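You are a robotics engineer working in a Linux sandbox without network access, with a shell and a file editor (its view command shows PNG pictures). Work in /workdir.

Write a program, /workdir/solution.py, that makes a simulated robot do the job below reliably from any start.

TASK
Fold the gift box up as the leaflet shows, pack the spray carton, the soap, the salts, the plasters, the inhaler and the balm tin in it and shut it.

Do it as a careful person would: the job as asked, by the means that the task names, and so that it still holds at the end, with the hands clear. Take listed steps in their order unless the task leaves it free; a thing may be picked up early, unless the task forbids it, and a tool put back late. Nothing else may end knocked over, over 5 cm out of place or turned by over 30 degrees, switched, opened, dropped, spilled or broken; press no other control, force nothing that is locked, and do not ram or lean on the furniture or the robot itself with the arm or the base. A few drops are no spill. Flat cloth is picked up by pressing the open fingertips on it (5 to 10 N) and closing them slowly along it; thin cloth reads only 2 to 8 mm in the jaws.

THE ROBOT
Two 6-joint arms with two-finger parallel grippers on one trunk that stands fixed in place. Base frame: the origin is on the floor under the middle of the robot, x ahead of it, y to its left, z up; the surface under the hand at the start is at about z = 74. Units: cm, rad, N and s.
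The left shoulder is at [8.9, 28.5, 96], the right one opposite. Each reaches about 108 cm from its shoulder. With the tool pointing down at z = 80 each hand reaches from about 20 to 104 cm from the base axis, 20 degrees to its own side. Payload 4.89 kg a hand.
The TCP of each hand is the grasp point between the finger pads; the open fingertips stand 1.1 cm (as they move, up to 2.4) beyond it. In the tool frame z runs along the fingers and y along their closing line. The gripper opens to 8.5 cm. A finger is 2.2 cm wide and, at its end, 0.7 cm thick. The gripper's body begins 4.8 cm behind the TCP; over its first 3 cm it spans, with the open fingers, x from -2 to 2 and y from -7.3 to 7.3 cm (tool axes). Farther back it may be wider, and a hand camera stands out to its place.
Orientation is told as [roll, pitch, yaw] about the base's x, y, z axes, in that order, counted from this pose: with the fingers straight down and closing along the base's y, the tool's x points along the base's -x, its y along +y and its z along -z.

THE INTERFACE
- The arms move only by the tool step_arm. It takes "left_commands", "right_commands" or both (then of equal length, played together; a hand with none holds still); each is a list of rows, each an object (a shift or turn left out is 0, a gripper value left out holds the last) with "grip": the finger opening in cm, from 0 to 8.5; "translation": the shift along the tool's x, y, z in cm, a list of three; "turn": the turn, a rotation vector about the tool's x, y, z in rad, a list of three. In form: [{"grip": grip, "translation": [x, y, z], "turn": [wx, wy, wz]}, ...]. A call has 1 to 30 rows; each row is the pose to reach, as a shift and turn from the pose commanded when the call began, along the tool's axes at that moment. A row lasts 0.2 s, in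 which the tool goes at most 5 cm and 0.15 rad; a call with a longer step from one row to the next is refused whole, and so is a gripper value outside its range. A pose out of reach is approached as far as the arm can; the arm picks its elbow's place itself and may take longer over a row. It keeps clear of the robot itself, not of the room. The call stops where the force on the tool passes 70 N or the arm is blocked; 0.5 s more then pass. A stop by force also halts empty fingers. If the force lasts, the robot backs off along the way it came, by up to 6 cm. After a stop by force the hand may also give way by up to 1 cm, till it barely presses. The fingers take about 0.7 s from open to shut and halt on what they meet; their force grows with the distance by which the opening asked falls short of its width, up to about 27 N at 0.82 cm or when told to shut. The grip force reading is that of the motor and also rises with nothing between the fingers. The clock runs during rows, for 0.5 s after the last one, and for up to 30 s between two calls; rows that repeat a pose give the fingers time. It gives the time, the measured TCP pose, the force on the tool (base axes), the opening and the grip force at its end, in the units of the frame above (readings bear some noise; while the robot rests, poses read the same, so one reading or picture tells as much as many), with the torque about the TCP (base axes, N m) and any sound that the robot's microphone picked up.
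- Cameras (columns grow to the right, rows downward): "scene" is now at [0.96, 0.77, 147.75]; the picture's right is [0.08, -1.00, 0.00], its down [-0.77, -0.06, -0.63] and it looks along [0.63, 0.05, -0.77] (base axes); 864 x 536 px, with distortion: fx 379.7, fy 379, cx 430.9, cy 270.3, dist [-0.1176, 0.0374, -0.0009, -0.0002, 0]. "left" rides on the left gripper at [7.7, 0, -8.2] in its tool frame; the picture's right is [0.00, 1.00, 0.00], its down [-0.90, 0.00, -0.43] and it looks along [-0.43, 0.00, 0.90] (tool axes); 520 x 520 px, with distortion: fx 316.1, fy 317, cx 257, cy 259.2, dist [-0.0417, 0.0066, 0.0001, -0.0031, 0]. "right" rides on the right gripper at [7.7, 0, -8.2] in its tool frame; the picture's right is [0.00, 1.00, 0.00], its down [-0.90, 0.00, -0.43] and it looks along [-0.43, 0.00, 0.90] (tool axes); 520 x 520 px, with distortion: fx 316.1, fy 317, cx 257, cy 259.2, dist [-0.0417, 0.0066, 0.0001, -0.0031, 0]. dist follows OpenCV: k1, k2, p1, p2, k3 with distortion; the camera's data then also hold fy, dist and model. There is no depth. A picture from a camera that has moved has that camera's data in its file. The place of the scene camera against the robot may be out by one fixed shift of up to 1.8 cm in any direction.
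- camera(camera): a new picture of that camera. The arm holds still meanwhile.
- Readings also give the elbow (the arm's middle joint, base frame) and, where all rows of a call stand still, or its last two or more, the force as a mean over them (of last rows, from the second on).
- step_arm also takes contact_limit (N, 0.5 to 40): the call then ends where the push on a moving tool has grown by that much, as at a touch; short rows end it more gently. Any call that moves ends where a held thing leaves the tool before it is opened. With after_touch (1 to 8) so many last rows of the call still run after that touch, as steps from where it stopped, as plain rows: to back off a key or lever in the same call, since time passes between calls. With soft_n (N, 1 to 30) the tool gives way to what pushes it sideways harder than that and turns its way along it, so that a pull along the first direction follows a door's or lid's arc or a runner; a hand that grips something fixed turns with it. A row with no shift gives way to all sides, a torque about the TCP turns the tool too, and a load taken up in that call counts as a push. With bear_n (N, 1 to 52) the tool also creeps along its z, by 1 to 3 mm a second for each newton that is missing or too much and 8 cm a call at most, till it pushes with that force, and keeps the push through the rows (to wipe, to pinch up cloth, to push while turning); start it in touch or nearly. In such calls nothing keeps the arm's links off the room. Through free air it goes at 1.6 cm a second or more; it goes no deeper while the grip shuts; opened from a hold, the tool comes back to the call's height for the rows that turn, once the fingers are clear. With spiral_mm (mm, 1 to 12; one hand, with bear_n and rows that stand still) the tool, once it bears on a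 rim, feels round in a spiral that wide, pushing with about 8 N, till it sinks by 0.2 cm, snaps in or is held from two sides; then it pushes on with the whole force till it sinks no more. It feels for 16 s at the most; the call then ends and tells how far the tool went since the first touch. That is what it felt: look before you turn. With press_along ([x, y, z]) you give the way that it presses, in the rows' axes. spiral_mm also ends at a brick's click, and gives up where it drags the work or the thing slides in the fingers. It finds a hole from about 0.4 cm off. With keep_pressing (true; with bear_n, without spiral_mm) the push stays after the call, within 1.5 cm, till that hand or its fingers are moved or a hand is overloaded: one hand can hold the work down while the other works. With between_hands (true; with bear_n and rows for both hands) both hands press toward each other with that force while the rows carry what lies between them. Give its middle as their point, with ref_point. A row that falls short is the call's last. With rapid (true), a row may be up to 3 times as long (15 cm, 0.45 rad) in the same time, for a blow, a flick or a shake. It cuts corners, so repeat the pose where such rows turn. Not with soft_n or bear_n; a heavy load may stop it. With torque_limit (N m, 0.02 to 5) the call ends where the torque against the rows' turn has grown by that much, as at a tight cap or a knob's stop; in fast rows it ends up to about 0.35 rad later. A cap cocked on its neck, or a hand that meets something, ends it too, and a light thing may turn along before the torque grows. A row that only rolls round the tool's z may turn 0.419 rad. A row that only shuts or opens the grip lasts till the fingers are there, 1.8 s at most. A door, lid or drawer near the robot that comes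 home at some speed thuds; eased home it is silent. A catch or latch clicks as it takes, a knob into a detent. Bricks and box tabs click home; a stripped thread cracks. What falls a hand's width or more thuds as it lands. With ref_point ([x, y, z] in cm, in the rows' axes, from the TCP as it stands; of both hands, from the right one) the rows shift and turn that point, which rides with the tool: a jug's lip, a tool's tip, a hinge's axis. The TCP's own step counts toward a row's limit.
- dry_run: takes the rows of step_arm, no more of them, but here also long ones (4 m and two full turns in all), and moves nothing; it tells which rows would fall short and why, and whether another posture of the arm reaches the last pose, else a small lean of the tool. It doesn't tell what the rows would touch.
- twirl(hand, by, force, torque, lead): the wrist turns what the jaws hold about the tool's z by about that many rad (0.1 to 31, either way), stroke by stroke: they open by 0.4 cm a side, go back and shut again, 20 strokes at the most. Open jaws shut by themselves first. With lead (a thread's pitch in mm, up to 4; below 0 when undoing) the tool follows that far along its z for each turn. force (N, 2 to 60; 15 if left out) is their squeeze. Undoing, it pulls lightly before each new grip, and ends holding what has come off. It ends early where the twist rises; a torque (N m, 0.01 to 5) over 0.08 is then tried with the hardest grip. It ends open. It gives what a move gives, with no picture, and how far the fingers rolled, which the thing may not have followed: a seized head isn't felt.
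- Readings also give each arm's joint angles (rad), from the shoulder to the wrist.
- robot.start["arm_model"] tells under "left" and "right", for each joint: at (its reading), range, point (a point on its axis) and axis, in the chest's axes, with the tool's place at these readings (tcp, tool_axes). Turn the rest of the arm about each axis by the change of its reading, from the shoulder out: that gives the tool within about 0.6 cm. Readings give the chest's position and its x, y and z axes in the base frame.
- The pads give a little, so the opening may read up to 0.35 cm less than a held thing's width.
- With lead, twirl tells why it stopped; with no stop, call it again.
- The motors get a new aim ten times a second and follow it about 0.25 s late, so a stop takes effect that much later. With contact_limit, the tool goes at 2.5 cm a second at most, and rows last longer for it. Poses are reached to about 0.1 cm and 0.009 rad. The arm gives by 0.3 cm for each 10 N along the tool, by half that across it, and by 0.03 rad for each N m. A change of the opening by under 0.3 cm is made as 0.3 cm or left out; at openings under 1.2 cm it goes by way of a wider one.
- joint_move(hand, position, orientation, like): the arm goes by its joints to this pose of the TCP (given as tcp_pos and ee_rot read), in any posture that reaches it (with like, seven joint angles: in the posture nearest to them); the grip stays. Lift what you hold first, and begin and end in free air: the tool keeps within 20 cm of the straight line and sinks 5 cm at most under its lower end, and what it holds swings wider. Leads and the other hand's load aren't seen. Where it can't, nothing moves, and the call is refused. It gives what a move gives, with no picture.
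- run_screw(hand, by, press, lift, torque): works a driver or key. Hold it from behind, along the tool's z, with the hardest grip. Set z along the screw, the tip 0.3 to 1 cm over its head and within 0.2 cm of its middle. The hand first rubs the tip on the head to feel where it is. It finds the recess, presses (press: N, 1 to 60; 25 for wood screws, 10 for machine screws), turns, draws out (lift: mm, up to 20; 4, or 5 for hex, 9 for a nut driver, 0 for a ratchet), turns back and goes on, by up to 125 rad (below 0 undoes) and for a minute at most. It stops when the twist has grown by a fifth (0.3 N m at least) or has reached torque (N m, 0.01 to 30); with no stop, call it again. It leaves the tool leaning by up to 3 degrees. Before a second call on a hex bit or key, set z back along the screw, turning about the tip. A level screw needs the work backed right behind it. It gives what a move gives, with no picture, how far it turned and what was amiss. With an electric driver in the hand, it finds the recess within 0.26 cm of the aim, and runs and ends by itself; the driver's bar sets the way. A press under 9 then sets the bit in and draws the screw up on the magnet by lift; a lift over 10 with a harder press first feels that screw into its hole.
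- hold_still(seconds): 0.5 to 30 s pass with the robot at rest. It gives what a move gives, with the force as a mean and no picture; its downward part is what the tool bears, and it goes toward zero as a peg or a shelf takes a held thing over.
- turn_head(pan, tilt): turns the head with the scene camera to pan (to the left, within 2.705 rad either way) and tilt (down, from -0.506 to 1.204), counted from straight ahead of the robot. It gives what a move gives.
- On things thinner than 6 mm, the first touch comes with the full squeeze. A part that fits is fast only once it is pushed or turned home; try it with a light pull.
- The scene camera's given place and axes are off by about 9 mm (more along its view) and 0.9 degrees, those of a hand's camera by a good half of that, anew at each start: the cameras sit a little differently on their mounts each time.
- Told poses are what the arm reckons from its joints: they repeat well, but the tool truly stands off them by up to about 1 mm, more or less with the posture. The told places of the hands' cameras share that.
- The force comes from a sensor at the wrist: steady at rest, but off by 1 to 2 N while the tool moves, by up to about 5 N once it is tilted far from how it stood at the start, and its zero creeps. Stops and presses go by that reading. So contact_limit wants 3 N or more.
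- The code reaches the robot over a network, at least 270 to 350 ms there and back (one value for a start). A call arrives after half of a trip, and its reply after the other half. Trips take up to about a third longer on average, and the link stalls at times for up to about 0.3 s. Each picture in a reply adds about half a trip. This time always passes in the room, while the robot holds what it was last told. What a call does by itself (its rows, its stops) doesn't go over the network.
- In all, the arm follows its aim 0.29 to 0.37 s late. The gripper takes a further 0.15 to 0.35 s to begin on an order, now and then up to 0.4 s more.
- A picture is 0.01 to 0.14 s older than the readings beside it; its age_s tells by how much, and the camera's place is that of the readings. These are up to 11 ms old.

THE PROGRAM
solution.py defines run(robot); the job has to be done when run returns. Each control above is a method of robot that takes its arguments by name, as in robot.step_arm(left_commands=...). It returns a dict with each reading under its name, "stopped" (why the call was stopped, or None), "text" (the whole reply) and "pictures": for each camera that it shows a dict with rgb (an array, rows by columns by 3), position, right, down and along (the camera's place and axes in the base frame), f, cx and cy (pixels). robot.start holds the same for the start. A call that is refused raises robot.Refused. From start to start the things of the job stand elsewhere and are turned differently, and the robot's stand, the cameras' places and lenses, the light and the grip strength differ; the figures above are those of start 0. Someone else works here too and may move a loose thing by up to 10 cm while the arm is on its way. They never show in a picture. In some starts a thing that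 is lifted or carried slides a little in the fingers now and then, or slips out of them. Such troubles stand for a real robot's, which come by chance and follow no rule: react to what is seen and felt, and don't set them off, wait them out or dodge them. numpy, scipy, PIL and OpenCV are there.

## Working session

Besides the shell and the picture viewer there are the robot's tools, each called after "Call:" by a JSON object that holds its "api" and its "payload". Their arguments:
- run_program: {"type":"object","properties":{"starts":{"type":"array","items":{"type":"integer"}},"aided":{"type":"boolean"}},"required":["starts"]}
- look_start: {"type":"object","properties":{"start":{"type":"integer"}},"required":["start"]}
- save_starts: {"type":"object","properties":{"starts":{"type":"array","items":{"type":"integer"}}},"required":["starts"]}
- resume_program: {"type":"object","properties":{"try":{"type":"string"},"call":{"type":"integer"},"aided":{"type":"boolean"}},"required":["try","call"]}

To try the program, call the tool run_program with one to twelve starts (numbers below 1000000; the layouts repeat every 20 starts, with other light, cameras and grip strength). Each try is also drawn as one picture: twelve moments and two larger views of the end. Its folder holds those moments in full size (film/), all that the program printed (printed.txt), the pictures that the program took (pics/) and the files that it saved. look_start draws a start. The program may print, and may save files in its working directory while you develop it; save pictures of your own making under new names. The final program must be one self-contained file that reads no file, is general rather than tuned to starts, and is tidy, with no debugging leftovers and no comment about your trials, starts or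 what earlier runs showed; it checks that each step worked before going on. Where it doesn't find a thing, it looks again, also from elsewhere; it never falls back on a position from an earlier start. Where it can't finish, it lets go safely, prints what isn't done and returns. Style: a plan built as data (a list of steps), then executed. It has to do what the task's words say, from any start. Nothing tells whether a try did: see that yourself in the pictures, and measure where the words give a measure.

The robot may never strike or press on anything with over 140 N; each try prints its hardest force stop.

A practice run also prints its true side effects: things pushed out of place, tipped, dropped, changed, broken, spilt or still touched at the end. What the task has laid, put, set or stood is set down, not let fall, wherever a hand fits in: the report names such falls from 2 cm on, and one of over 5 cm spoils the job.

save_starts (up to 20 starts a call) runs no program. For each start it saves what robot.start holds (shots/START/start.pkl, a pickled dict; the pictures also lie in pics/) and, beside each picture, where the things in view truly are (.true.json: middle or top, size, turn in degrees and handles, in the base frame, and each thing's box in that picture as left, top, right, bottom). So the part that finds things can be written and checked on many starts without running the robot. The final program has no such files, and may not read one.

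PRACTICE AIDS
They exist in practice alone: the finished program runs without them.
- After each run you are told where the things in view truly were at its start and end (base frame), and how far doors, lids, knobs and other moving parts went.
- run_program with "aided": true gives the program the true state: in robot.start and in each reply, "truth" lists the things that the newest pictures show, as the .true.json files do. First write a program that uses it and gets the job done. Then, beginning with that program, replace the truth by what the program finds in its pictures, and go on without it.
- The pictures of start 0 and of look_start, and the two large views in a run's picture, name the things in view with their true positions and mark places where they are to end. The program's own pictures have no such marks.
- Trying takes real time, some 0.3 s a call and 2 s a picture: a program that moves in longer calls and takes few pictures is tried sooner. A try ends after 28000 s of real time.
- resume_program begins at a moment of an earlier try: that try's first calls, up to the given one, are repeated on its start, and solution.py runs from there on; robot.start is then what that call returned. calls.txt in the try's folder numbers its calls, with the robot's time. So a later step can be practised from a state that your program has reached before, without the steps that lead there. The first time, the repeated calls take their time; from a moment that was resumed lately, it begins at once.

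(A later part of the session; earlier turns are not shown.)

Call:
{"api": "resume_program", "payload": {"try": "063_start13", "call": 309, "aided": true}}

```text
start 13: the program ran to its end; ended at 1450 s after 295 calls; force stops 0; side effects: gift plasters was dropped, not set down; plasters was let fall 7 cm into its place; picture: runs/069_start13/film.png
truly, at the start (base frame, cm): gift box middle [59.9, -2.7, 74.1], turned 15.0 degrees; spray carton middle [73.8, 37.6, 75.6], turned 119.0 degrees; gift box inside top [59.9, -2.6, 74.3], turned 15.0 degrees; soap middle [85.3, 33.6, 75.0], turned 48.0 degrees; salts middle [61.2, -31.4, 75.1], turned -95.0 degrees; plasters middle [81.9, -28.3, 74.8], turned 45.0 degrees; inhaler middle [49.6, -31.0, 75.1], turned -116.0 degrees; balm tin middle [61.2, 32.1, 74.9], turned -145.0 degrees; gift box inner wall middle [63.9, -17.2, 74.1], turned to 0.0 degrees (shut 90.0, open 0.0); gift box wall top middle [63.2, -14.6, 74.1], turned to -0.0 degrees (shut 90.0, open 0.0); gift box left front ear middle [50.9, -15.3, 74.1], turned to -0.0 degrees (shut 90.0, open 0.0); gift box front wall middle [62.5, -12.0, 74.1], turned to -0.0 degrees (shut 90.0, open 0.0); gift box right lid wing middle [65.5, 18.4, 74.1], turned to 0.0 degrees (shut 90.0, open 0.0); gift box lid flap middle [52.7, 23.5, 74.1], turned to 0.0 degrees (shut 90.0, open 0.0); gift box lid middle [55.0, 15.2, 74.1], turned to 0.0 degrees (shut 90.0, open 0.0); gift box right back ear middle [69.0, 9.6, 74.1], turned to 0.0 degrees (shut 90.0, open 0.0)
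truly, at the end (base frame, cm): gift box middle [60.3, -2.1, 74.1], turned 16.0 degrees; spray carton middle [57.5, 0.8, 75.9], turned -164.0 degrees; gift box inside top [60.3, -2.0, 74.3], turned 16.0 degrees; soap middle [59.4, -2.9, 75.3], turned 16.0 degrees; salts middle [63.9, 1.9, 75.9], turned 106.0 degrees; plasters middle [65.7, -2.1, 75.1], turned 16.0 degrees; inhaler middle [59.1, -6.7, 75.4], turned -164.0 degrees; balm tin middle [54.5, -4.4, 75.2], turned -134.0 degrees; gift box left back ear middle [51.7, 2.7, 76.6], turned to 86.3 degrees (shut 90.0, open 0.0); gift box wall top middle [62.2, -8.7, 79.0], turned to 81.8 degrees (shut 90.0, open 0.0); gift box back wall middle [57.8, 6.6, 75.5], turned to 35.3 degrees (shut 90.0, open 0.0); gift box lid middle [55.9, 13.5, 81.1], turned to 3.0 degrees (shut 90.0, open 0.0); gift box left side middle [51.0, -4.8, 76.6], turned to 88.9 degrees (shut 90.0, open 0.0); gift box left lid wing middle [47.6, 10.3, 82.6], turned to 99.4 degrees (shut 90.0, open 0.0); gift box right back ear middle [65.1, 6.6, 76.6], turned to 84.0 degrees (shut 90.0, open 0.0); gift box inner wall middle [62.1, -8.4, 76.7], turned to 97.3 degrees (shut 90.0, open 0.0)
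truly, parts that move: gift box inner wall turns from 90 (shut) to 0 (open) degrees: 0 at the start, 0 to 98.5 on the way, 97.3 at the end; gift box wall top turns from 90 (shut) to 0 (open) degrees: -0 at the start, -0 to 81.8 on the way, 81.8 at the end; gift box left front ear turns from 90 (shut) to 0 (open) degrees: -0 at the start, -0 to 90.1 on the way, 89.6 at the end; gift box front wall turns from 90 (shut) to 0 (open) degrees: -0 at the start, -0 to 90.5 on the way, 89.5 at the end; gift box right lid wing turns from 90 (shut) to 0 (open) degrees: 0 at the start, 0 to 100.4 on the way, 100.3 at the end; gift box lid flap turns from 90 (shut) to 0 (open) degrees: 0 at the start, 0 to 53 on the way, 52.8 at the end; gift box lid turns from 90 (shut) to 0 (open) degrees: 0 at the start, 0 to 3.5 on the way, 3 at the end; gift box right back ear turns from 90 (shut) to 0 (open) degrees: 0 at the start, 0 to 86.9 on the way, 84 at the end
pack the inhaler: dropped for a test
pack the plasters: dropped for a test
pack the salts: dropped for a test
pack the spray carton: dropped for a test
```

```bash
cd /workdir/dev; grep -v "pic \|seat" ../runs/069_start13/log.txt | cut -c1-160; cat src/g_carry.py
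```

```text
20 pack the inhaler: call 309 t 756
   DROP 322 [ 0.11 -6.4   9.02]
!! pack the inhaler: dropped for a test
   into 330 1.6s 
      inhal [ 0.2  -3.36  1.4 ] y0 h2.2 s0.55 room -1.00 true [ 0.19 -3.21  1.42] y-0 t180 unseen set()
   drag 337 left [ 2.59 -4.11  2.48] [-22.47   9.81  10.3 ]
   drag 338 right [ 8.18 -7.21  4.76] [ 1.28 -4.25 14.9 ]
   into 345 1.3s 
      inhal [ 1.52 -4.09  1.1 ] y-0 h2.2 s0.84 room 0.00 true [ 1.37 -3.65  1.42] y-1 t180 unseen set()
   drag 352 left [ 4.95 -3.25  3.64] [-1.04 -0.03  0.4 ]
   drag 353 right [ 8.19 -7.22  4.9 ] [ 1.09 -2.47 14.8 ]
   into 360 1.3s 
      inhal [ 1.56 -4.11  1.1 ] y0 h2.2 s0.84 room 0.00 true [ 1.35 -3.67  1.42] y-1 t180 unseen set()
   drag 367 left [ 4.84 -3.28  3.86] [-0.02 -0.82 -1.  ]
   drag 368 right [ 8.14 -7.21  4.94] [-0.55 -2.75 15.  ]
   into 375 1.4s 
      inhal [ 1.54 -4.08  1.1 ] y1 h2.2 s0.84 room 0.00 true [ 1.36 -3.6   1.42] y-1 t180 unseen set()
   drag 382 left [ 4.83 -3.28  3.35] [-1.09  0.2  -0.7 ]
   drag 383 right [ 8.14 -7.4   4.79] [ 0.6  -3.07 15.4 ]
   into 390 1.5s 
      inhal [ 1.55 -4.13  1.1 ] y-0 h2.2 s0.83 room 0.00 true [ 1.41 -3.74  1.42] y-1 t180 unseen set()
   drag 397 left [ 4.89 -3.4   4.11] [-0.37 -0.21 -0.3 ]
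   drag 398 right [ 8.18 -7.25  4.91] [-0.14 -3.39 14.6 ]
   into 405 1.4s 
      inhal [ 1.47 -4.    1.4 ] y1 h2.2 s0.86 room 0.25 true [ 1.4  -3.68  1.42] y-1 t180 unseen set()
   placed 431 inhal True 0.94 0.00 [ 0.02 -0.06  0.02] tilt 180
21 pack the plasters: call 431 t 1056
   DROP 443 [ 5.73 -4.3   8.72]
!! pack the plasters: dropped for a test
   into 451 1.6s 
      plast [ 5.56 -4.16  1.15] y1 h1.7 s0.94 room -1.00 true [ 5.47 -4.01  1.12] y-0 t0 unseen set()
   drag 458 left [ 5.67 -0.97  2.13] [-2.41 -2.94  7.1 ]
   drag 459 right [-7.84 -7.2   4.94] [-1.77 -2.51 15.4 ]
   into 466 1.6s 
      plast [ 5.4  -2.57  1.65] y0 h1.7 s0.97 room -1.00 true [ 5.52 -2.55  1.12] y0 t0 unseen {'inhaler'}
   drag 473 left [5.63 0.71 2.19] [-0.96 -1.18 11.1 ]
   drag 474 right [-7.92 -7.22  4.96] [-0.61 -2.11 14.5 ]
   into 481 1.5s 
      plast [ 5.52 -1.42  1.65] y0 h1.7 s0.97 room 0.50 true [ 5.72 -1.37  1.12] y-1 t0 unseen {'inhaler'}
   placed 510 plast True 0.97 0.01 [-0.09  0.06 -0.03] tilt 0
22 pack the salts: call 510 t 1235
   DROP 522 [10.35  0.11  9.12]
!! pack the salts: dropped for a test
   into 531 2.6s 
      salts [13.12  0.68  1.6 ] y-79 h3.2 s0.89 room 0.80 true [13.16  0.82  1.62] y-78 t90 unseen {'inhaler', 'soap', 'balm tin'}
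   placed 558 salts True 0.88 0.06 [-0.01 -0.14  0.02] tilt 90
23 pack the spray carton: call 558 t 1348
   DROP 570 [ 3.21  2.94 10.7 ]
!! pack the spray carton: dropped for a test
   into 578 1.4s 
      spray [-0.45  4.27  3.45] y57 h3.3 s0.84 room 1.20 true [-0.46  4.4   3.42] y55 t96 unseen set()
   placed 604 spray True 0.92 0.05 [-0.04 -0.06 -0.03] tilt 90
# ---------------------------------------------------------------- picking and placing

ACROSS, BY_ENDS = EITHER_WAY = 0, 90


@dataclass
class Grasp:
    """How a hand takes a thing: ACROSS its width or BY_ENDS."""
    way: int
    width: float
    opening: float
    pose: tuple
    margin: float


@dataclass
class Load:
    """A thing in a hand, with its middle at depth along the fingers."""
    hand: str
    thing: Thing
    grasp: Grasp
    depth: float

    def corners(self, painted=False):
        """In the tool's axes."""
        shape = solid(self.thing.name, self.thing.size, painted) @ turn(UP, self.grasp.way).T
        return shape * (1, 1, -1) + (0, 0, self.depth)

    def underside(self, margin):
        x, y, z = self.corners().max(0)
        return Grid((-x - margin, -y - margin), (x + margin, y + margin), 0.3, z).points.reshape(-1, 3)

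    def pose(self, point, yaw):
        """The tool's pose that brings the thing's underside to a point."""
        return point + UP * self.corners()[:, 2].max(), upright(yaw)

    def offset(self, view, place, axes):
        """How far both ends of the thing seem shifted along the fingers' width, in the hand's own view."""
        eye, corners = (view.pose()[0] - place) @ axes, self.corners(painted=True)
        ends = eye[0] + (corners[:, 0] - eye[0]) * (self.depth - eye[2]) / (corners[:, 2] - eye[2])
        half = 0.3 * self.grasp.width
        strip = Grid((ends.min() - 3, -half), (ends.max() + 3, half), 0.05, self.depth).points
        colour = view.sample(KINDS[self.thing.name].colour(view), view.project(strip @ axes.T + place))
        seen = strip[colour.mean(1) > 0.3, 0, 0]
        return np.median([0, seen[0] - ends.min(), seen[-1] - ends.max()]) if len(seen) else 0.0


def places_to_look(job, name):
    """Where a thing was last seen, then what looks like it from the head, then the table round the box."""
    if name in job.things:
        yield job.things[name].middle()
    for hand in HANDS:
        job.park(hand)
    for thing in spot_thing(job.look('scene'), name, job.box.table, sizes=resting_sizes(name))[:3]:
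        if thing.score > 0.4 and math.hypot(thing.x - job.box.x, thing.y - job.box.y) < 65:
            yield thing.middle()
    for side in (1, -1):
        for x, y in ((-4, 10), (-12, 32), (6, 32), (22, 32)):
            yield vec(job.box.x + x, job.box.y + side * y, job.box.table)


def find_thing(job, name):
    """See a thing from close by; gives the hand that looked at it."""
    for place in places_to_look(job, name):
        hand = job.hand_for(place)
        for yaw, back, height in ((0, 2, 17), (35 if hand == 'right' else -35, -3, 15)):
            tip = vec(place[0] + back * cos(yaw), place[1] + back * sin(yaw), job.box.table + height)
            job.hover(hand, pose_at(tip, upright(yaw), 6.0), 6.0)
            if name in job.note_things(job.look(hand)):
                return hand
    raise Trouble(f'the {name} is not to be seen')


def find_things(job):
    for name in KINDS:
        if name not in job.seen:
            find_thing(job, name)


def best_grasp(job, thing, ways, box=None):
    """The roomiest grasp of those that close in one of the given ways."""
    relief, options = job.relief(thing.name, box), []
    length, width, height = thing.size
    tip = vec(thing.x, thing.y, thing.floor + max(0.6, height - (1.1 if height < 3 else 0.95)))
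    for way in ways:
        span = width if way == ACROSS else length
        yaws = range(-90, 91, 15) if length == width else wrap(thing.yaw + way, 180) + vec(-180, 0, 180)
        for yaw in [yaw for yaw in yaws if abs(yaw) <= 125 and span < 7.5]:
            pose = pose_at(tip, upright(yaw), span)
            for opening in (min(span + 2.0, 8.5), span + 1.0):
                margin = relief.margin(pose, opening)
                merit = min(margin, 0.8) + 0.2 * (opening - span) - 0.001 * abs(yaw) - 0.01 * span
                options.append((merit, Grasp(way, span, opening, pose, margin)))
    return max(options, key=lambda option: option[0])[1]


def room_round(job, name, ways=EITHER_WAY, box=None):
    return best_grasp(job, job.things[name], ways, box).margin


def is_held(job, load):
    return abs(job.arms.opening(load.hand) - load.grasp.width + 0.1) < 0.45


def check_load(job, load):
    if not is_held(job, load):
        raise Slipped(f'the {load.thing.name} is not in the fingers')


def look_closer(job, hand, name, ways):
    """Look at a thing that has just been found once more, from right above it."""
    for _ in range(4):
        thing = job.things[name]
        grasp = best_grasp(job, thing, ways)
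        job.hover(hand, shifted(grasp.pose, UP * 7), grasp.opening)
        matches = spot_thing(job.look(hand), name, thing.floor, (thing.middle(), 12), [thing.size])
        if not matches or matches[0].score < 0.6:
            raise Trouble(f'the {name} is no longer where it was seen')
        if matches[0].score > thing.score - 0.1 or matches[0].distance(thing) > 0.8:
            job.things[name] = matches[0]
        job.site.explain(matches[0])
        if matches[0].distance(thing) < 1.2:
            break


def pick_up(job, hand, name, ways):
    """Take a thing in the roomiest of the given ways, and lift it."""
    arms, thing = job.arms, job.things[name]
    grasp = best_grasp(job, thing, ways)
    if grasp.margin < 0:
        raise Trouble(f'there is no room for the fingers round the {name}')
    job.travel(hand, shifted(grasp.pose, UP * 3), grasp.opening)
    if arms.go(hand, grasp.pose, step=0.5, touch=6):
        raise Trouble(f'the fingers meet something above the {name}')
    arms.grip(hand, grasp.width - 0.95)
    load = Load(hand, thing, grasp, grasp.pose[0][2] - thing.middle()[2])
    if not is_held(job, load) or abs(load.offset(job.look(hand), *arms.pose(hand))) > 0.55:
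        arms.grip(hand, grasp.opening)
        raise Trouble(f'the fingers have not closed on the middle of the {name}')
    job.load, arms.carrying = load, True
    arms.shift(hand, UP * 3, step=1.0)
    check_load(job, load)
    return load


def lowest_way(job, load, goal):
    """Of the straight way and those round the lid, the one that keeps the load low and over the table."""
    site, relief = job.site, job.relief(without=load.thing.name)

    def hazard(way):
        undersides = np.array([place for place, _ in way]) - load.pose(np.zeros(3), 0)[0]
        heights = undersides[:, 2] - site.table
        return np.sum(heights ** 2 + 1000 * (site.behind_edge[site.grid.cells(undersides)] < 2 + heights / 2))

    detours = [[job.box.point((side * u, v, 0)) for v in stops]
               for side in (1, -1) for u in (14, 17, 21) for stops in ((5,), (24, 5), (34, 5))]
    return min((job.route(load.hand, goal, load.grasp.width, relief, load.underside(1.8), via)
                for via in [()] + detours), key=hazard)


def carry(job, load, point, yaw):
    """Bring the load over a point, low but clear of everything."""
    arms, hand, name = job.arms, load.hand, load.thing.name
    way = lowest_way(job, load, load.pose(point, yaw))
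    try:
        arms.go(hand, *way, way[-1], way[-1], step=3.0)
    finally:
        place = arms.tip(hand)
        job.things[name] = replace(load.thing, x=place[0], y=place[1])
    check_load(job, load)


def set_down(job, load, point, yaw, spare, within):
    """Lower the load until it stands and let go, unless it meets something more than within over the point."""
    arms, hand, pose = job.arms, load.hand, load.pose(point, yaw)
    start = arms.aim[hand]
    arms.go(hand, (vec(*pose[0][:2], start[0][2]), pose[1]), step=1.0)
    touched = arms.go(hand, shifted(pose, -UP * 0.9), step=0.4, touch=4)
    check_load(job, load)
    if touched and arms.pose(hand)[0][2] > pose[0][2] + within:
        arms.go(hand, start, step=1.5)
        raise Trouble(f'the {load.thing.name} meets something on its way down')
    job.load, arms.carrying = None, False
    arms.grip(hand, min(load.grasp.width + spare, 8.5))
    job.things[load.thing.name] = replace(load.thing, x=point[0], y=point[1], yaw=yaw + load.grasp.way, floor=point[2])
    arms.shift(hand, UP * 2.5, UP * 10, step=1.5)


def free_spot(job, hand, thing):
    """A place on a hand's side of the table near a thing, with room for the fingers and well away from the box."""
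    site, grid = job.site, job.site.grid
    table = grid.joined(site.wood | (grid.distance_to(site.visited) < 1.4), site.middle) & (site.behind_edge > 0)
    room = grid.distance_to(~table | (job.relief(without=thing.name).heights > site.table + 0.1))
    room = np.minimum(room, grid.distance_to(grid.paint(replace(job.box, angles={}).faces())) - 5)
    merit = np.minimum(room, thing.size[0] / 2 + 5) - 0.05 * np.linalg.norm(grid.points - thing.middle(), axis=2)
    x, y = grid.points[..., 0], grid.points[..., 1]
    merit[(x > 88) | (abs(y) > 60) | ((y - job.box.y) * SIDES[hand] < -5)] = -np.inf
    return grid.points[np.unravel_index(merit.argmax(), merit.shape)]


def lay_aside(job, load):
    """Set the load down on a free part of the table."""
    spot = free_spot(job, load.hand, load.thing)
    carry(job, load, spot + UP * 3, 0)
    set_down(job, load, spot, 0, spare=2.0, within=3.0)
    job.site.explain(job.things[load.thing.name])


def let_go(job):
    """Get rid of the load: on a free part of the table if that can be done, else on whatever is below it."""
    arms, load = job.arms, job.load
    try:
        check_load(job, load)
        lay_aside(job, load)
    except Trouble as trouble:
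        job.load, arms.carrying = None, False
        if is_held(job, load):
            print(trouble)
            arms.go(load.hand, pose_at(vec(*arms.tip(load.hand)[:2], job.box.table), arms.aim[load.hand][1]),
                    step=0.4, touch=4)
            arms.grip(load.hand, load.grasp.opening)


def move_aside(job, name, neighbours_too=True):
    """Move a thing to where there is room, after the neighbour that leaves none for the fingers."""
    hand = find_thing(job, name)
    thing = job.things[name]
    if neighbours_too and room_round(job, name) < 0.25:
        near = [other for other in job.things.values() if other.name not in job.packed and 0 < other.distance(thing) < 10]
        if near:
            move_aside(job, min(near, key=thing.distance).name, False)
            hand = find_thing(job, name)
    look_closer(job, hand, name, EITHER_WAY)
    lay_aside(job, pick_up(job, hand, name, EITHER_WAY))


def clear_away(job, points):
    """Move aside the things that reach to the points; tells whether there were any."""
    names = [name for name, thing in job.things.items() if name not in job.packed and thing.blocks(points)]
    for name in names:
        move_aside(job, name)
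    return bool(names)


# ---------------------------------------------------------------- packing

@dataclass(frozen=True)
class Place:
    """A thing's spot in the box, the way of its length from the box's u, and how the fingers hold it."""
    spot: tuple
    lengthwise: int
    way: int


PLACES = {
    'soap': Place((-1.1, -0.3), 0, ACROSS),
    'balm tin': Place((-6.25, -0.4), 0, ACROSS),
    'inhaler': Place((-2.3, -4.1), 0, BY_ENDS),
    'plasters': Place((5.15, -1.4), 0, ACROSS),
    'salts': Place((4.6, 3.2), 90, ACROSS),
    'spray carton': Place((-1.9, 3.8), 0, ACROSS),
}


def is_by_box(job, thing):
    u, v, _ = job.box.local(thing.middle())
    return abs(u) < 14 and -14 < v < 25


def locate_in_views(views, name, place, floors, sizes):
    """The match that two views bear out best, which also tells how high the thing lies; None if neither has one."""
    matches = []
    for floor in floors:
        for size in sizes:
            pair = [thing for view in views for thing in spot_thing(view, name, floor, (place, 14), [size], False)[:1]]
            if pair:
                score = (sum(thing.score for thing in pair) - 0.5 * min(pair[0].distance(pair[-1]), 1.5)) / 2
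                matches.append(replace(max(pair, key=lambda thing: thing.score), score=score))
    return max(matches, key=lambda thing: thing.score - 0.06 * thing.floor, default=None)


def look_for_stray(job, hand, stray):
    """Update a thing that has slipped in or by the box, and the packed ones; gives the names of those seen."""
    u, v, _ = job.box.local(job.things[stray].middle())
    u, v = (0, max(0, v - 7)) if abs(u) < 8 and v > -5 else (u, v)
    views, seen = [job.inspect(hand, (u + 2, v + side, 15)) for side in (-4, 4)], set()
    for name in job.packed | {stray}:
        floors = (0, CARD, 0.8, 1.3, 1.8, 2.3, 2.8, 3.5) if name == stray else (CARD,)
        sizes = resting_sizes(name) if name == stray else [job.things[name].size]
        thing = locate_in_views(views, name, job.box.point((u, v, 2)), np.add(floors, job.box.table), sizes)
        if thing and thing.score > (0.15 if name == stray else 0.4):
            job.things[name] = thing
            seen.add(name)
    return seen


def drag_clear(job, hand, name):
    """Press on a thing that leans on a wall or lies close to it, and slide it toward more room."""
    arms, grid, thing, relief = job.arms, job.site.grid, job.things[name], job.relief(without=name)
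    u, v, _ = job.box.local(thing.middle())
    if abs(u) < 9.7 and v > -7:
        hand = job.lid_hand
        job.hold(job.front_hand, np.add(ON_RIM, (8 if u < 2 else -8, 0, 0)), 15, TO_FRONT)
    room = grid.distance_to((relief.heights > job.box.table + 1) | (job.site.behind_edge < 0))
    way = max((vec(cos(a), sin(a), 0) for a in range(0, 360, 15)),
              key=lambda way: room[grid.cells(thing.middle() + np.outer((1, 2, 3), way))].sum())
    top = thing.middle() + UP * thing.size[2] / 2 + 0.4 * way
    pose = max((pose_at(top, upright(job.box.yaw + yaw)) for yaw in (0, -30 * job.box.lid_side, -75 * job.box.lid_side)),
               key=lambda pose: relief.margin(pose, 0))
    job.travel(hand, shifted(pose, UP * 3.5))
    if arms.go(hand, pose_at(vec(*top[:2], job.box.table + 1), pose[1]), step=0.2, touch=4):
        arms.shift(hand, -0.25 * UP, 3 * way - 0.25 * UP, step=0.4)
    job.rise(hand)
    job.let_up(other_hand(hand))


def rescue(job, stray):
    """Bring a thing that has slipped in or by the box back to the table, and any packed ones that hem it in."""
    for _ in range(10):
        hand = job.hand_for(job.things[stray].middle())
        seen = look_for_stray(job, hand, stray)
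        if stray not in seen:
            return
        thing = job.things[stray]
        near = [job.things[name] for name in seen if job.things[name].distance(thing) < 7]
        free = [other for other in near if other.score > 0.5 and room_round(job, other.name) >= 0.25]
        if not free:
            drag_clear(job, hand, stray)
            continue
        name = min(free, key=thing.distance).name
        job.packed.discard(name)
        lay_aside(job, pick_up(job, hand, name, EITHER_WAY))
        if name == stray:
            return
    raise Trouble(f'the fingers cannot get at the {stray}')


def put_in(job, name):
    """Take a thing from the table and set it down at its place in the box."""
    spot, lengthwise, way = astuple(PLACES[name])
    hand = find_thing(job, name)
    if room_round(job, name, (way,)) < 0.25:
        move_aside(job, name)
        hand = find_thing(job, name)
    look_closer(job, hand, name, (way,))
    load = pick_up(job, hand, name, (way,))
    twist = job.box.lid_side * ((lengthwise + way) % 180)
    for height in (7, 10, 13):
        carry(job, load, job.box.point((*spot, height)), job.box.yaw + twist)
        view = job.look(hand)
        if job.follow_box(view):
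            break
        job.refind_box()
    else:
        raise Trouble('the box is not where it should be')
    if abs(load.offset(view, *job.arms.pose(hand))) > 1.0:
        raise Trouble(f'the {name} has slid in the fingers')
    set_down(job, load, job.box.point((*spot, CARD)), job.box.yaw + twist, spare=0.7, within=1.1)
    if not job.things[name].is_in(job.look(hand)):
        raise Trouble(f'the {name} does not lie in its place')
    job.packed.add(name)


def pack(job, name):
    """Pack a thing. What has slipped into the box comes out first, and what has come out goes in again."""
    for stray in KINDS.keys() - job.packed:
        if stray in job.things and is_by_box(job, job.things[stray]):
            rescue(job, stray)
    for other in PLACES:
        if other not in job.packed:
            put_in(job, other)
        if other == name:
            break
```

View /workdir/runs/069_start13/film.png

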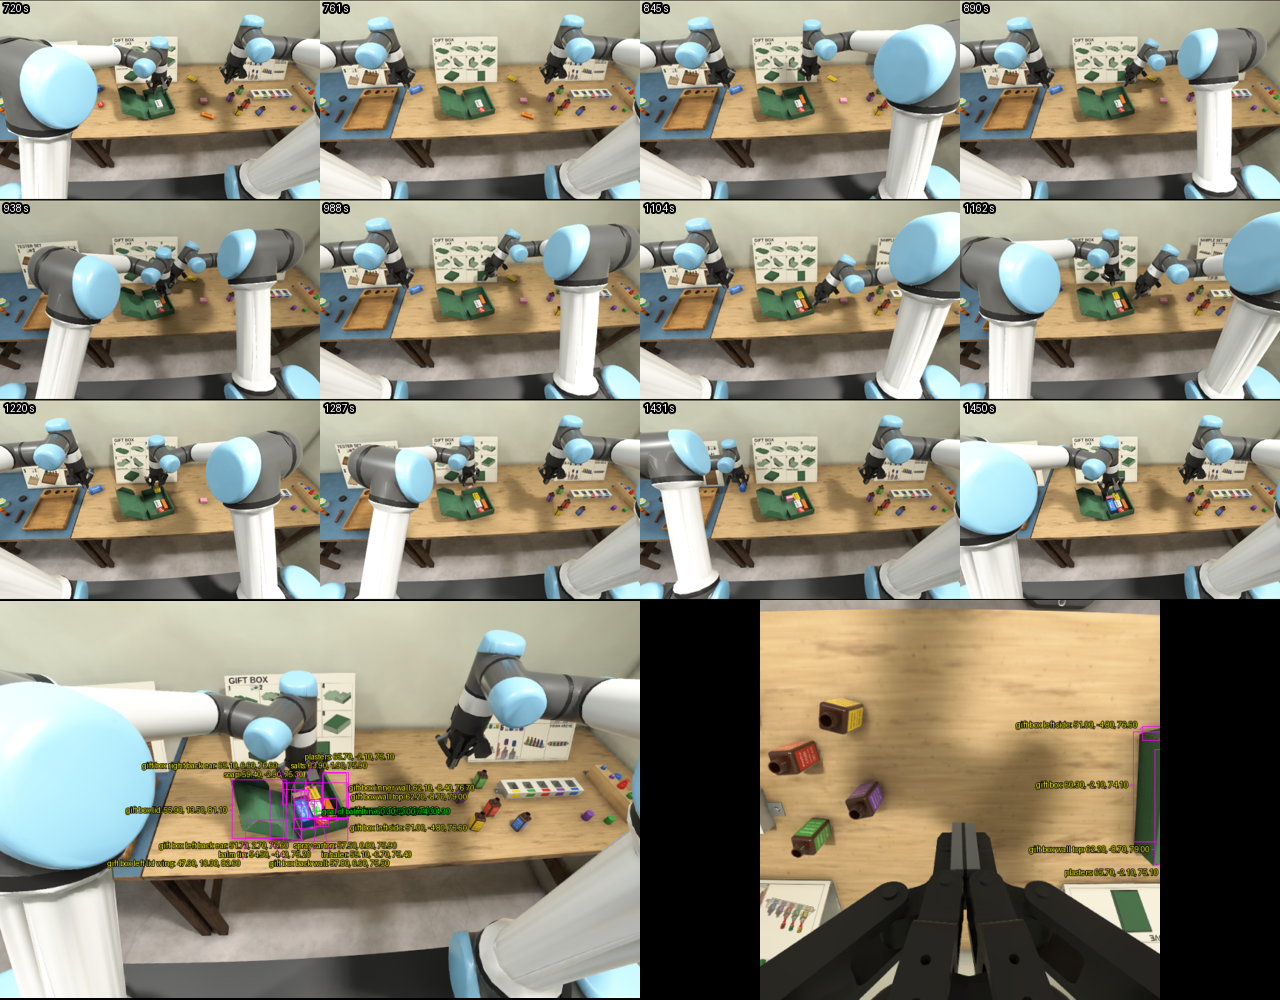

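```bash
cd /workdir/dev; cp -r src src_bak9; cat src/a_head.py src/b_view.py
```

```text
"""Fold the gift box up from its flat blank, pack the six things in it and shut it.

Box frame: u runs along the long creases, away from the robot; v runs from the front wall
toward the lid; z is the height over the table. Lengths are in cm, angles in degrees.
"""
import math
import re
from dataclasses import astuple, dataclass, replace

import cv2
import numpy as np
from scipy.spatial.transform import Rotation

UP = np.array([0.0, 0.0, 1.0])
HANDS = ('left', 'right')
SIDES = {'left': 1, 'right': -1}
NOMINAL_TABLE = 74.0


class Trouble(Exception):
    """A step did not work."""


class Slipped(Trouble):
    """The carried thing has left the fingers."""


def vec(*values):
    return np.array(values, float)


def unit(v):
    return np.asarray(v, float) / np.linalg.norm(v)


def sin(degrees):
    return math.sin(math.radians(degrees))


def cos(degrees):
    return math.cos(math.radians(degrees))


def turn(axis, degrees):
    """Rotation matrix about a unit axis."""
    return cv2.Rodrigues(np.asarray(axis, float) * math.radians(degrees))[0]


def wrap(degrees, period=360.0):
    return (degrees + period / 2) % period - period / 2


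def frame(z, x):
    """Tool axes with the fingers along z and the camera on the side of x."""
    z = unit(z)
    x = unit(x - z * np.dot(x, z))
    return np.column_stack([x, np.cross(z, x), z])


def upright(yaw):
    """Tool axes with the fingers straight down; at yaw 0 the camera is toward the robot."""
    return frame(-UP, vec(-cos(yaw), -sin(yaw), 0))


def yaw_of(axes):
    return math.degrees(math.atan2(-axes[1, 0], -axes[0, 0]))


def shifted(pose, shift):
    return pose[0] + shift, pose[1]


def tip_reach(opening):
    """How far the fingertips stand beyond the TCP."""
    return float(np.interp(opening, [0, 2, 4, 6, 8.5], [2.4, 2.35, 2.15, 1.8, 1.1]))


def pose_at(tip, axes, opening=0.0):
    """The TCP pose that puts the point between the fingertips at tip."""
    return tip - axes[:, 2] * tip_reach(opening), axes


def robust_fit(residuals, start, prior, sigma, rounds=4):
    """Gauss-Newton with Cauchy weights and a Gaussian prior."""
    x = np.array(start, float)
    for _ in range(rounds):
        r = residuals(x)
        jacobian = np.column_stack([(residuals(x + step) - r) * 1e3 for step in np.diag(sigma) * 1e-3])
        weighted = jacobian.T / (1 + r * r)
        x -= sigma * np.linalg.solve(weighted @ jacobian + np.eye(len(x)), weighted @ r + (x - prior) / sigma)
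    return x


# ---------------------------------------------------------------- pictures

class Camera:
    """What is learnt about one camera: how it really sits, and how it shows the table's wood."""

    def __init__(self, shift, tilt):
        self.mount = np.zeros(6)
        self.slack = vec(shift, shift, shift, tilt, tilt, tilt)
        self.wood = vec(0.2, -0.34, 5.0)


class View:
    """One picture, with its colours told as differences from the table's wood."""

    def __init__(self, picture, camera):
        self.camera = camera
        self.told_place = np.asarray(picture['position'], float)
        self.told_axes = np.column_stack([picture[key] for key in ('right', 'down', 'along')])
        self.focal = vec(picture['f'], picture.get('fy', picture['f']))
        self.centre = vec(picture['cx'], picture['cy'])
        self.dist = np.asarray(picture.get('dist', np.zeros(5)), float)
        logs = np.log(cv2.GaussianBlur(picture['rgb'].astype(np.float32), (0, 0), 0.7) + 6)
        tint = np.dstack([logs[..., 0] - logs[..., 1], logs[..., 2] - logs[..., 1], logs.mean(2)])
        woody = (abs(tint - camera.wood) < (0.14, 0.17, 0.8)).all(2)
        if woody.mean() > 0.06:
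            camera.wood = np.median(tint[woody], 0).astype(float)
        self.red, self.blue, self.light = np.moveaxis(tint - camera.wood, 2, 0).astype(np.float32)
        self.wood = (abs(self.red) < 0.17) & (abs(self.blue) < 0.2) & (self.light > -1.1)
        self.card = (self.red < -0.3) & (abs(self.blue) < 0.27)
        self.mat = (self.red < -0.36) & (self.blue > 0.38) & (self.blue < 0.59) & (self.light < 0.2)
        self.white = (abs(self.red + 0.19) < 0.13) & (self.blue > 0.19) & (self.blue < 0.42) & (self.light > -0.45)
        share, total = (cv2.blur(image.astype(np.float32), (121, 121)) for image in (self.wood, self.wood * self.light))
        self.glare = self.light > total / (share + 1e-3) + 0.22

    def pose(self, mount=None):
        mount = self.camera.mount if mount is None else mount
        return (self.told_place + self.told_axes @ mount[:3],
                self.told_axes @ cv2.Rodrigues(np.radians(mount[3:]))[0])

    def project(self, points, mount=None):
        """Pixels of points in the base frame; far outside the picture for those out of sight."""
        place, axes = self.pose(mount)
        local = (points - place) @ axes
        x, y = np.moveaxis(local[..., :2] / np.maximum(local[..., 2:], 1e-3), -1, 0)
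        k1, k2, p1, p2, k3 = self.dist
        r = x * x + y * y
        bend = 1 + r * (k1 + r * (k2 + r * k3))
        pixels = np.stack([x * bend + 2 * p1 * x * y + p2 * (r + 2 * x * x),
                           y * bend + p1 * (r + 2 * y * y) + 2 * p2 * x * y], -1) * self.focal + self.centre
        return np.where((r < 2.5)[..., None], pixels, -1000.0)

    def rays(self, pixels):
        matrix = np.array([[self.focal[0], 0, self.centre[0]], [0, self.focal[1], self.centre[1]], [0, 0, 1]])
        flat = cv2.undistortPoints(np.asarray(pixels, float).reshape(-1, 1, 2), matrix, self.dist)[:, 0]
        return np.column_stack([flat, np.ones(len(flat))]) @ self.pose()[1].T

    def on_level(self, points, z):
        """Where the lines of sight through the points meet a level plane."""
        place = self.pose()[0]
        sight = points - place
        return place + sight * (z - place[2]) / np.minimum(sight[..., 2:], -1e-3)

    def shows(self, pixels, margin=4):
        return ((pixels > margin) & (pixels < np.array(self.red.shape[::-1]) - 1 - margin)).all(-1)

    @staticmethod
    def sample(image, pixels):
        pixels = pixels.astype(np.float32)
        return cv2.remap(image.astype(np.float32), pixels[..., 0], pixels[..., 1], cv2.INTER_LINEAR)


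class Grid:
    """Square cells over the table."""

    def __init__(self, low, high, cell, z):
        self.low, self.cell = np.asarray(low, float), cell
        x, y = np.meshgrid(*[np.arange(a, b, cell) for a, b in zip(low, high)], indexing='ij')
        self.points = np.dstack([x, y, np.full_like(x, z)])
        self.shape = x.shape

    def paint(self, polygons):
        mask = np.zeros(self.shape, np.uint8)
        for polygon in polygons:
            cells = (polygon[:, :2] - self.low) / self.cell
            cv2.fillPoly(mask, [np.round(cells[:, ::-1] * 16).astype(np.int32)], 1, shift=4)
        return mask > 0

    def cells(self, points):
        """Indices of the cells under the points."""
        cells = np.clip(np.round((points[:, :2] - self.low) / self.cell), 0, np.array(self.shape) - 1)
        return tuple(cells.astype(int).T)

    def distance_to(self, mask):
        return cv2.distanceTransform((~mask).astype(np.uint8), cv2.DIST_L2, 5) * self.cell

    def joined(self, mask, point):
        """The part of the mask that hangs together with a point."""
        labels = cv2.connectedComponents(mask.astype(np.uint8))[1]
        return mask & (labels == labels[self.cells(point[None])])

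    def opened(self, mask, width):
        """The mask without its parts that are narrower than width."""
        kernel = np.ones((int(width / self.cell / 2) * 2 + 1,) * 2, np.uint8)
        return cv2.morphologyEx(mask.astype(np.uint8), cv2.MORPH_OPEN, kernel) > 0


# ---------------------------------------------------------------- the box

CARD = 0.3


class Panel:
    """One face of the blank. Its outline starts and ends at the crease that joins it to its parent."""

    def __init__(self, parent, outward, outline, creases=()):
        self.parent = parent
        self.outline = np.array(outline, float)
        self.outward = vec(*outward, 0)
        self.hinge = vec(*self.outline[[0, -1]].mean(0), 0)
        self.axis = np.cross(self.outward, UP)
        ends = np.roll(self.outline, -1, 0)
        handed = np.sign(np.sum(self.outline[:, 0] * ends[:, 1] - self.outline[:, 1] * ends[:, 0]))
        edge = []
        for index, (a, b) in enumerate(zip(self.outline, ends)):
            length = np.linalg.norm(b - a)
            along = (b - a) / length
            cut = index not in creases and index < len(ends) - 1
            for s in np.linspace(0.35, length - 0.35, int(length / 0.6)):
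                edge.append([*(a + along * s), 0, *along, 0, handed * along[1], -handed * along[0], 0, cut])
        edge = np.array(edge)
        self.edge, self.along, self.normal, self.cut = edge[:, :3], edge[:, 3:6], edge[:, 6:9], edge[:, 9] > 0
        self.grid = Grid(self.outline.min(0) - 0.2, self.outline.max(0) + 0.2, 0.05, 0)
        self.mask = self.grid.paint([self.outline])
        self.surface = self.grid.points[::4, ::4][self.mask[::4, ::4]]

    def contains(self, points):
        return self.mask[self.grid.cells(points)]


def mirrored(half):
    return half + [(-u, v) for u, v in reversed(half)]


def cut_blank():
    """The blank's panels, parents first."""
    panels = {
        'base': Panel(None, (0, 1), mirrored([(9.65, -7.15), (9.65, 7.15)]), (0, 1, 2)),
        'front wall': Panel('base', (0, -1), mirrored([(9.85, -7.15), (9.85, -11.98)]), (1,)),
        'wall top': Panel('front wall', (0, -1), mirrored([(9.5, -11.98), (9.5, -12.65)]), (1,)),
        'inner wall': Panel('wall top', (0, -1), mirrored(
            [(9.45, -12.65), (9.05, -17.1), (6.9, -17.1), (6.8, -17.4), (3.7, -17.4), (3.6, -17.1)])),
        'back wall': Panel('base', (0, 1), mirrored([(9.65, 7.15), (9.65, 11.95)]), (1,)),
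        'lid': Panel('back wall', (0, 1), mirrored([(9.2, 11.95), (9.2, 25.25)]), (0, 1, 2)),
        'flap': Panel('lid', (0, 1), mirrored([(8.7, 25.25), (7.57, 29.2)])),
    }
    for name, s in (('far', 1), ('near', -1)):
        side = name + ' side'
        panels[side] = Panel('base', (s, 0), [(s * 9.65, -6.84), (s * 14.44, -6.84), (s * 14.44, 6.84), (s * 9.65, 6.84)],
                             (0, 2))
        for end, t, length in (('front', -1, 12.72), ('back', 1, 12.33)):
            outline = [(9.95, 6.84), (9.95, length), (13.2, length), (14.24, length - 2), (14.24, 6.84)]
            panels[f'{name} {end} ear'] = Panel(side, (0, t), [(s * u, t * v) for u, v in outline])
        outline = [(9.2, 12.55), (10.2, 12.9), (11.3, 13.9), (12.3, 15.3), (13.12, 17.0), (13.12, 23.1), (9.2, 24.6)]
        panels[name + ' wing'] = Panel('lid', (s, 0), [(s * u, v) for u, v in outline])
    return panels


PANELS = cut_blank()


@dataclass
class Box:
    """Where the box is, and how far each of its creases is folded."""
    x: float
    y: float
    yaw: float
    lid_side: int
    table: float
    angles: dict

    def folded(self, angles):
        return replace(self, angles={**self.angles, **angles})

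    def axes(self):
        return turn(UP, self.yaw) * (1, self.lid_side, 1)

    def point(self, local):
        return np.asarray(local, float) @ self.axes().T + (self.x, self.y, self.table)

    def way(self, *local):
        return self.axes() @ local

    def local(self, point):
        return (point - vec(self.x, self.y, self.table)) @ self.axes()

    def tool(self, tip, z=(0, 0, -1), x=(-1, 0, 0), opening=0.0):
        """The TCP pose for fingertips at tip and the tool's z and x, all told in the box frame."""
        return pose_at(self.point(tip), frame(self.way(*z), self.way(*x)), opening)

    def placements(self):
        """For each panel, the axes and origin that take its flat coordinates to the base frame."""
        placed = {'base': (self.axes(), self.point((0, 0, CARD / 2)))}
        for name, panel in PANELS.items():
            if panel.parent:
                axes, origin = placed[panel.parent]
                folded = axes @ turn(panel.axis, self.angles.get(name, 0))
                placed[name] = folded, origin + (axes - folded) @ panel.hinge
        return placed

    def faces(self):
        return [PANELS[name].outline @ axes[:, :2].T + origin for name, (axes, origin) in self.placements().items()]

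    def surface(self):
        """Points that cover all panels."""
        return np.vstack([PANELS[name].surface @ axes.T + origin for name, (axes, origin) in self.placements().items()])


def card_depth(placed, eye, targets):
    """At what share of the way to each target the line of sight first meets the card."""
    nearest = np.full(len(targets), np.inf)
    for name, (axes, origin) in placed.items():
        start, sight = (eye - origin) @ axes, (targets - eye) @ axes
        share = (math.copysign(CARD / 2, start[2]) - start[2]) / np.where(sight[:, 2] == 0, 1e-9, sight[:, 2])
        hit = (share > 0) & PANELS[name].contains(start + sight * share[:, None])
        nearest = np.where(hit, np.minimum(nearest, share), nearest)
    return nearest


class Edges:
    """The box's edges that a view should show, matched with the card's borders in it within reach (cm)."""

    def __init__(self, box, view, reach):
        self.view = view
        placed, eye = box.placements(), view.pose()[0]
        parts = []
        for index, (panel, (axes, origin)) in enumerate(zip(PANELS.values(), placed.values())):
            eye_height, count = (eye - origin) @ axes[:, 2], len(panel.edge)
            face = UP * math.copysign(CARD / 2, eye_height)
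            if abs(eye_height) > 1.2:
                parts.append((np.full(count, index), panel.edge + face, (panel.edge + face) @ axes.T + origin,
                              panel.along @ axes.T, panel.normal @ axes.T, np.tile(-2 * axes @ face, (count, 1)),
                              panel.cut))
        owner, flat, points, along, normal, through, cut = map(np.concatenate, zip(*parts))
        scale = view.focal[0] / np.linalg.norm(points - eye, axis=1)
        pixels = view.project(points)
        tangent = view.project(points + 0.05 * along) - pixels
        across = tangent[:, ::-1] * (1, -1) / (np.linalg.norm(tangent, axis=1, keepdims=True) + 1e-9)
        cut_shown = cut & (np.sum((eye - points) * normal, 1) > 0)
        outward = view.project(points + 0.1 * normal + cut_shown[:, None] * through) - pixels
        across *= np.sign(np.sum(across * outward, 1))[:, None]
        cut_width = cut_shown * np.sum(across * (view.project(points + through) - pixels), 1)
        shown = view.shows(pixels) & (np.linalg.norm(tangent, axis=1) > 0.015 * scale)
        shown &= card_depth(placed, eye, points) > 0.99
        open_behind = np.isinf(card_depth(placed, eye, eye + view.rays(pixels + 3 * across)))
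        shown &= open_behind | (cut_width > 2.2)
        offset, found, missing = self.search(pixels, across, reach * scale)
        keep = shown & found
        self.owner, self.flat, self.across = owner[keep], flat[keep], across[keep]
        self.target = (pixels + across * offset[:, None])[keep]
        self.noise = np.hypot(0.6, 0.3 * reach * scale[keep])
        self.missed = pixels[shown & missing]
        self.found, self.missing = len(self.target), len(self.missed)

    def search(self, pixels, across, reach):
        """Along each edge's normal, the nearest place where green gives way to bare card or wood."""
        half = int(min(reach.max(), 40) + 4)
        steps = np.arange(-half, half + 1.0)
        spots = pixels[:, None] + across[:, None] * steps[:, None]
        red, blue, light = (self.view.sample(image, spots) for image in (self.view.red, self.view.blue, self.view.light))
        green, bare = red < -0.31, (red > -0.22) & (blue < 0.22) & (light > -1.0)

        def at(image, shift):
            return image[:, 3 + shift:image.shape[1] - 3 + shift]

        border = at(green, 0) & ~at(green, 1) & at(green & (blue < 0.3), -2) & (at(bare, 1) | at(bare, 2) | at(bare, 3))
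        offsets = steps[3:-3] + (-0.31 - at(red, 0)) / np.maximum(at(red, 1) - at(red, 0), 1e-3)
        offsets = np.where(border & self.view.shows(spots[:, 3:-3]), offsets, 1e3)
        offset = offsets[np.arange(len(offsets)), abs(offsets).argmin(1)]
        found = abs(offset) < np.maximum(reach, 1.2)
        unhidden = ((green & (blue < 0.3)) | bare)[:, half - 3:half + 4].all(1)
        return offset, found, ~found & unhidden

    def support(self):
        return self.found / (self.found + self.missing + 1)

    def score(self):
        return self.found - self.missing

    def agrees(self):
        return self.found >= 15 and self.support() > 0.7

    def errors(self, placed, mount):
        axes, origins = (np.array(part)[self.owner] for part in zip(*placed.values()))
        points = np.einsum('nij,nj->ni', axes, self.flat) + origins
        return np.sum((self.view.project(points, mount) - self.target) * self.across, 1) / self.noise


def fit_box(box, matches, slack, prior=None, cameras=()):
    """Fit the box's place, the angles named in slack and the given cameras' mounts to matched edges."""
    def pack(b):
        return [b.x, b.y, b.yaw] + [b.angles.get(name, 0) for name in slack]

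    def unpack(values):
        moved = replace(box, x=values[0], y=values[1], yaw=values[2]).folded(dict(zip(slack, values[3:])))
        return moved, dict(zip(cameras, values[3 + len(slack):].reshape(-1, 6)))

    def residuals(values):
        moved, mounts = unpack(values)
        placed = moved.placements()
        return np.concatenate([edges.errors(placed, mounts.get(edges.view.camera)) for edges in matches])

    start = np.concatenate([pack(box)] + [camera.mount for camera in cameras])
    centre = np.concatenate([pack(prior or box), np.zeros(6 * len(cameras))])
    sigma = np.concatenate([[1.0, 1.0, 3.0], list(slack.values())] + [camera.slack for camera in cameras])
    moved, mounts = unpack(robust_fit(residuals, start, centre, sigma, 6 if cameras else 4))
    for camera, mount in mounts.items():
        camera.mount = mount
    return moved


def track_box(box, view, reaches, slack=None, cameras=()):
    """Follow the box from a guess, matching its edges ever more closely; gives it with those edges."""
    prior = box
    for reach in reaches:
        box = fit_box(box, [Edges(box, view, reach)], slack or {}, prior, cameras)
    return box, Edges(box, view, reaches[-1])


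def search_box(guesses, view, span):
    """The guess, shifted by up to span, that covers the most green and the least wood."""
    first = guesses[0]
    middle, cell, size = vec(first.x, first.y), 0.4, 36
    wide, narrow = (Grid(middle - r, middle + r, cell, first.table) for r in (size + span, size))
    evidence = view.sample(view.card * 1.0 - view.wood, view.project(wide.points))
    best = []
    for guess in guesses:
        shadow = narrow.paint([view.on_level(face, guess.table) for face in guess.faces()])
        scores = cv2.matchTemplate(evidence, shadow.astype(np.float32), cv2.TM_CCORR)
        shift = np.array(np.unravel_index(scores.argmax(), scores.shape)) * cell - span
        best.append((scores.max(), replace(guess, x=guess.x + shift[0], y=guess.y + shift[1])))
    return max(best, key=lambda pair: pair[0])[1]


def refine_box(guess, view):
    """The best of the fits that start from a guess, some trusting it more and some less."""
    slack = dict.fromkeys(guess.angles, 3.0)
    tracks = [track_box(guess, view, reaches, slack) for reaches in ((0.25, 0.2), (0.5, 0.3, 0.2), (0.9, 0.45, 0.2))]
    return max(tracks, key=lambda track: track[1].score())


def scan_crease(box, view, name):
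    """The box with one crease at the angle that the view bears out best; in doubt, near the one expected."""
    expected = box.angles.get(name, 0)
    return max((box.folded({name: float(angle)}) for angle in range(-12, 112, 3)),
               key=lambda guess: Edges(guess, view, 0.3).score() - 0.04 * abs(guess.angles[name] - expected))


def locate_box(box, view, creases):
    """Fit a box that may have crept a little, and whose named creases may stand anyhow; None if nothing fits."""
    for search in (False, True):
        guess = search_box([box], view, 3) if search else box
        tracks = [refine_box(guess, view)]
        for start in (guess, replace(tracks[0][0], angles=box.angles)) if creases else ():
            for name in creases:
                start = scan_crease(start, view, name)
            tracks.append(refine_box(start, view))
        best, edges = max(tracks, key=lambda track: track[1].score())
        if edges.agrees():
            return best
    return None
```

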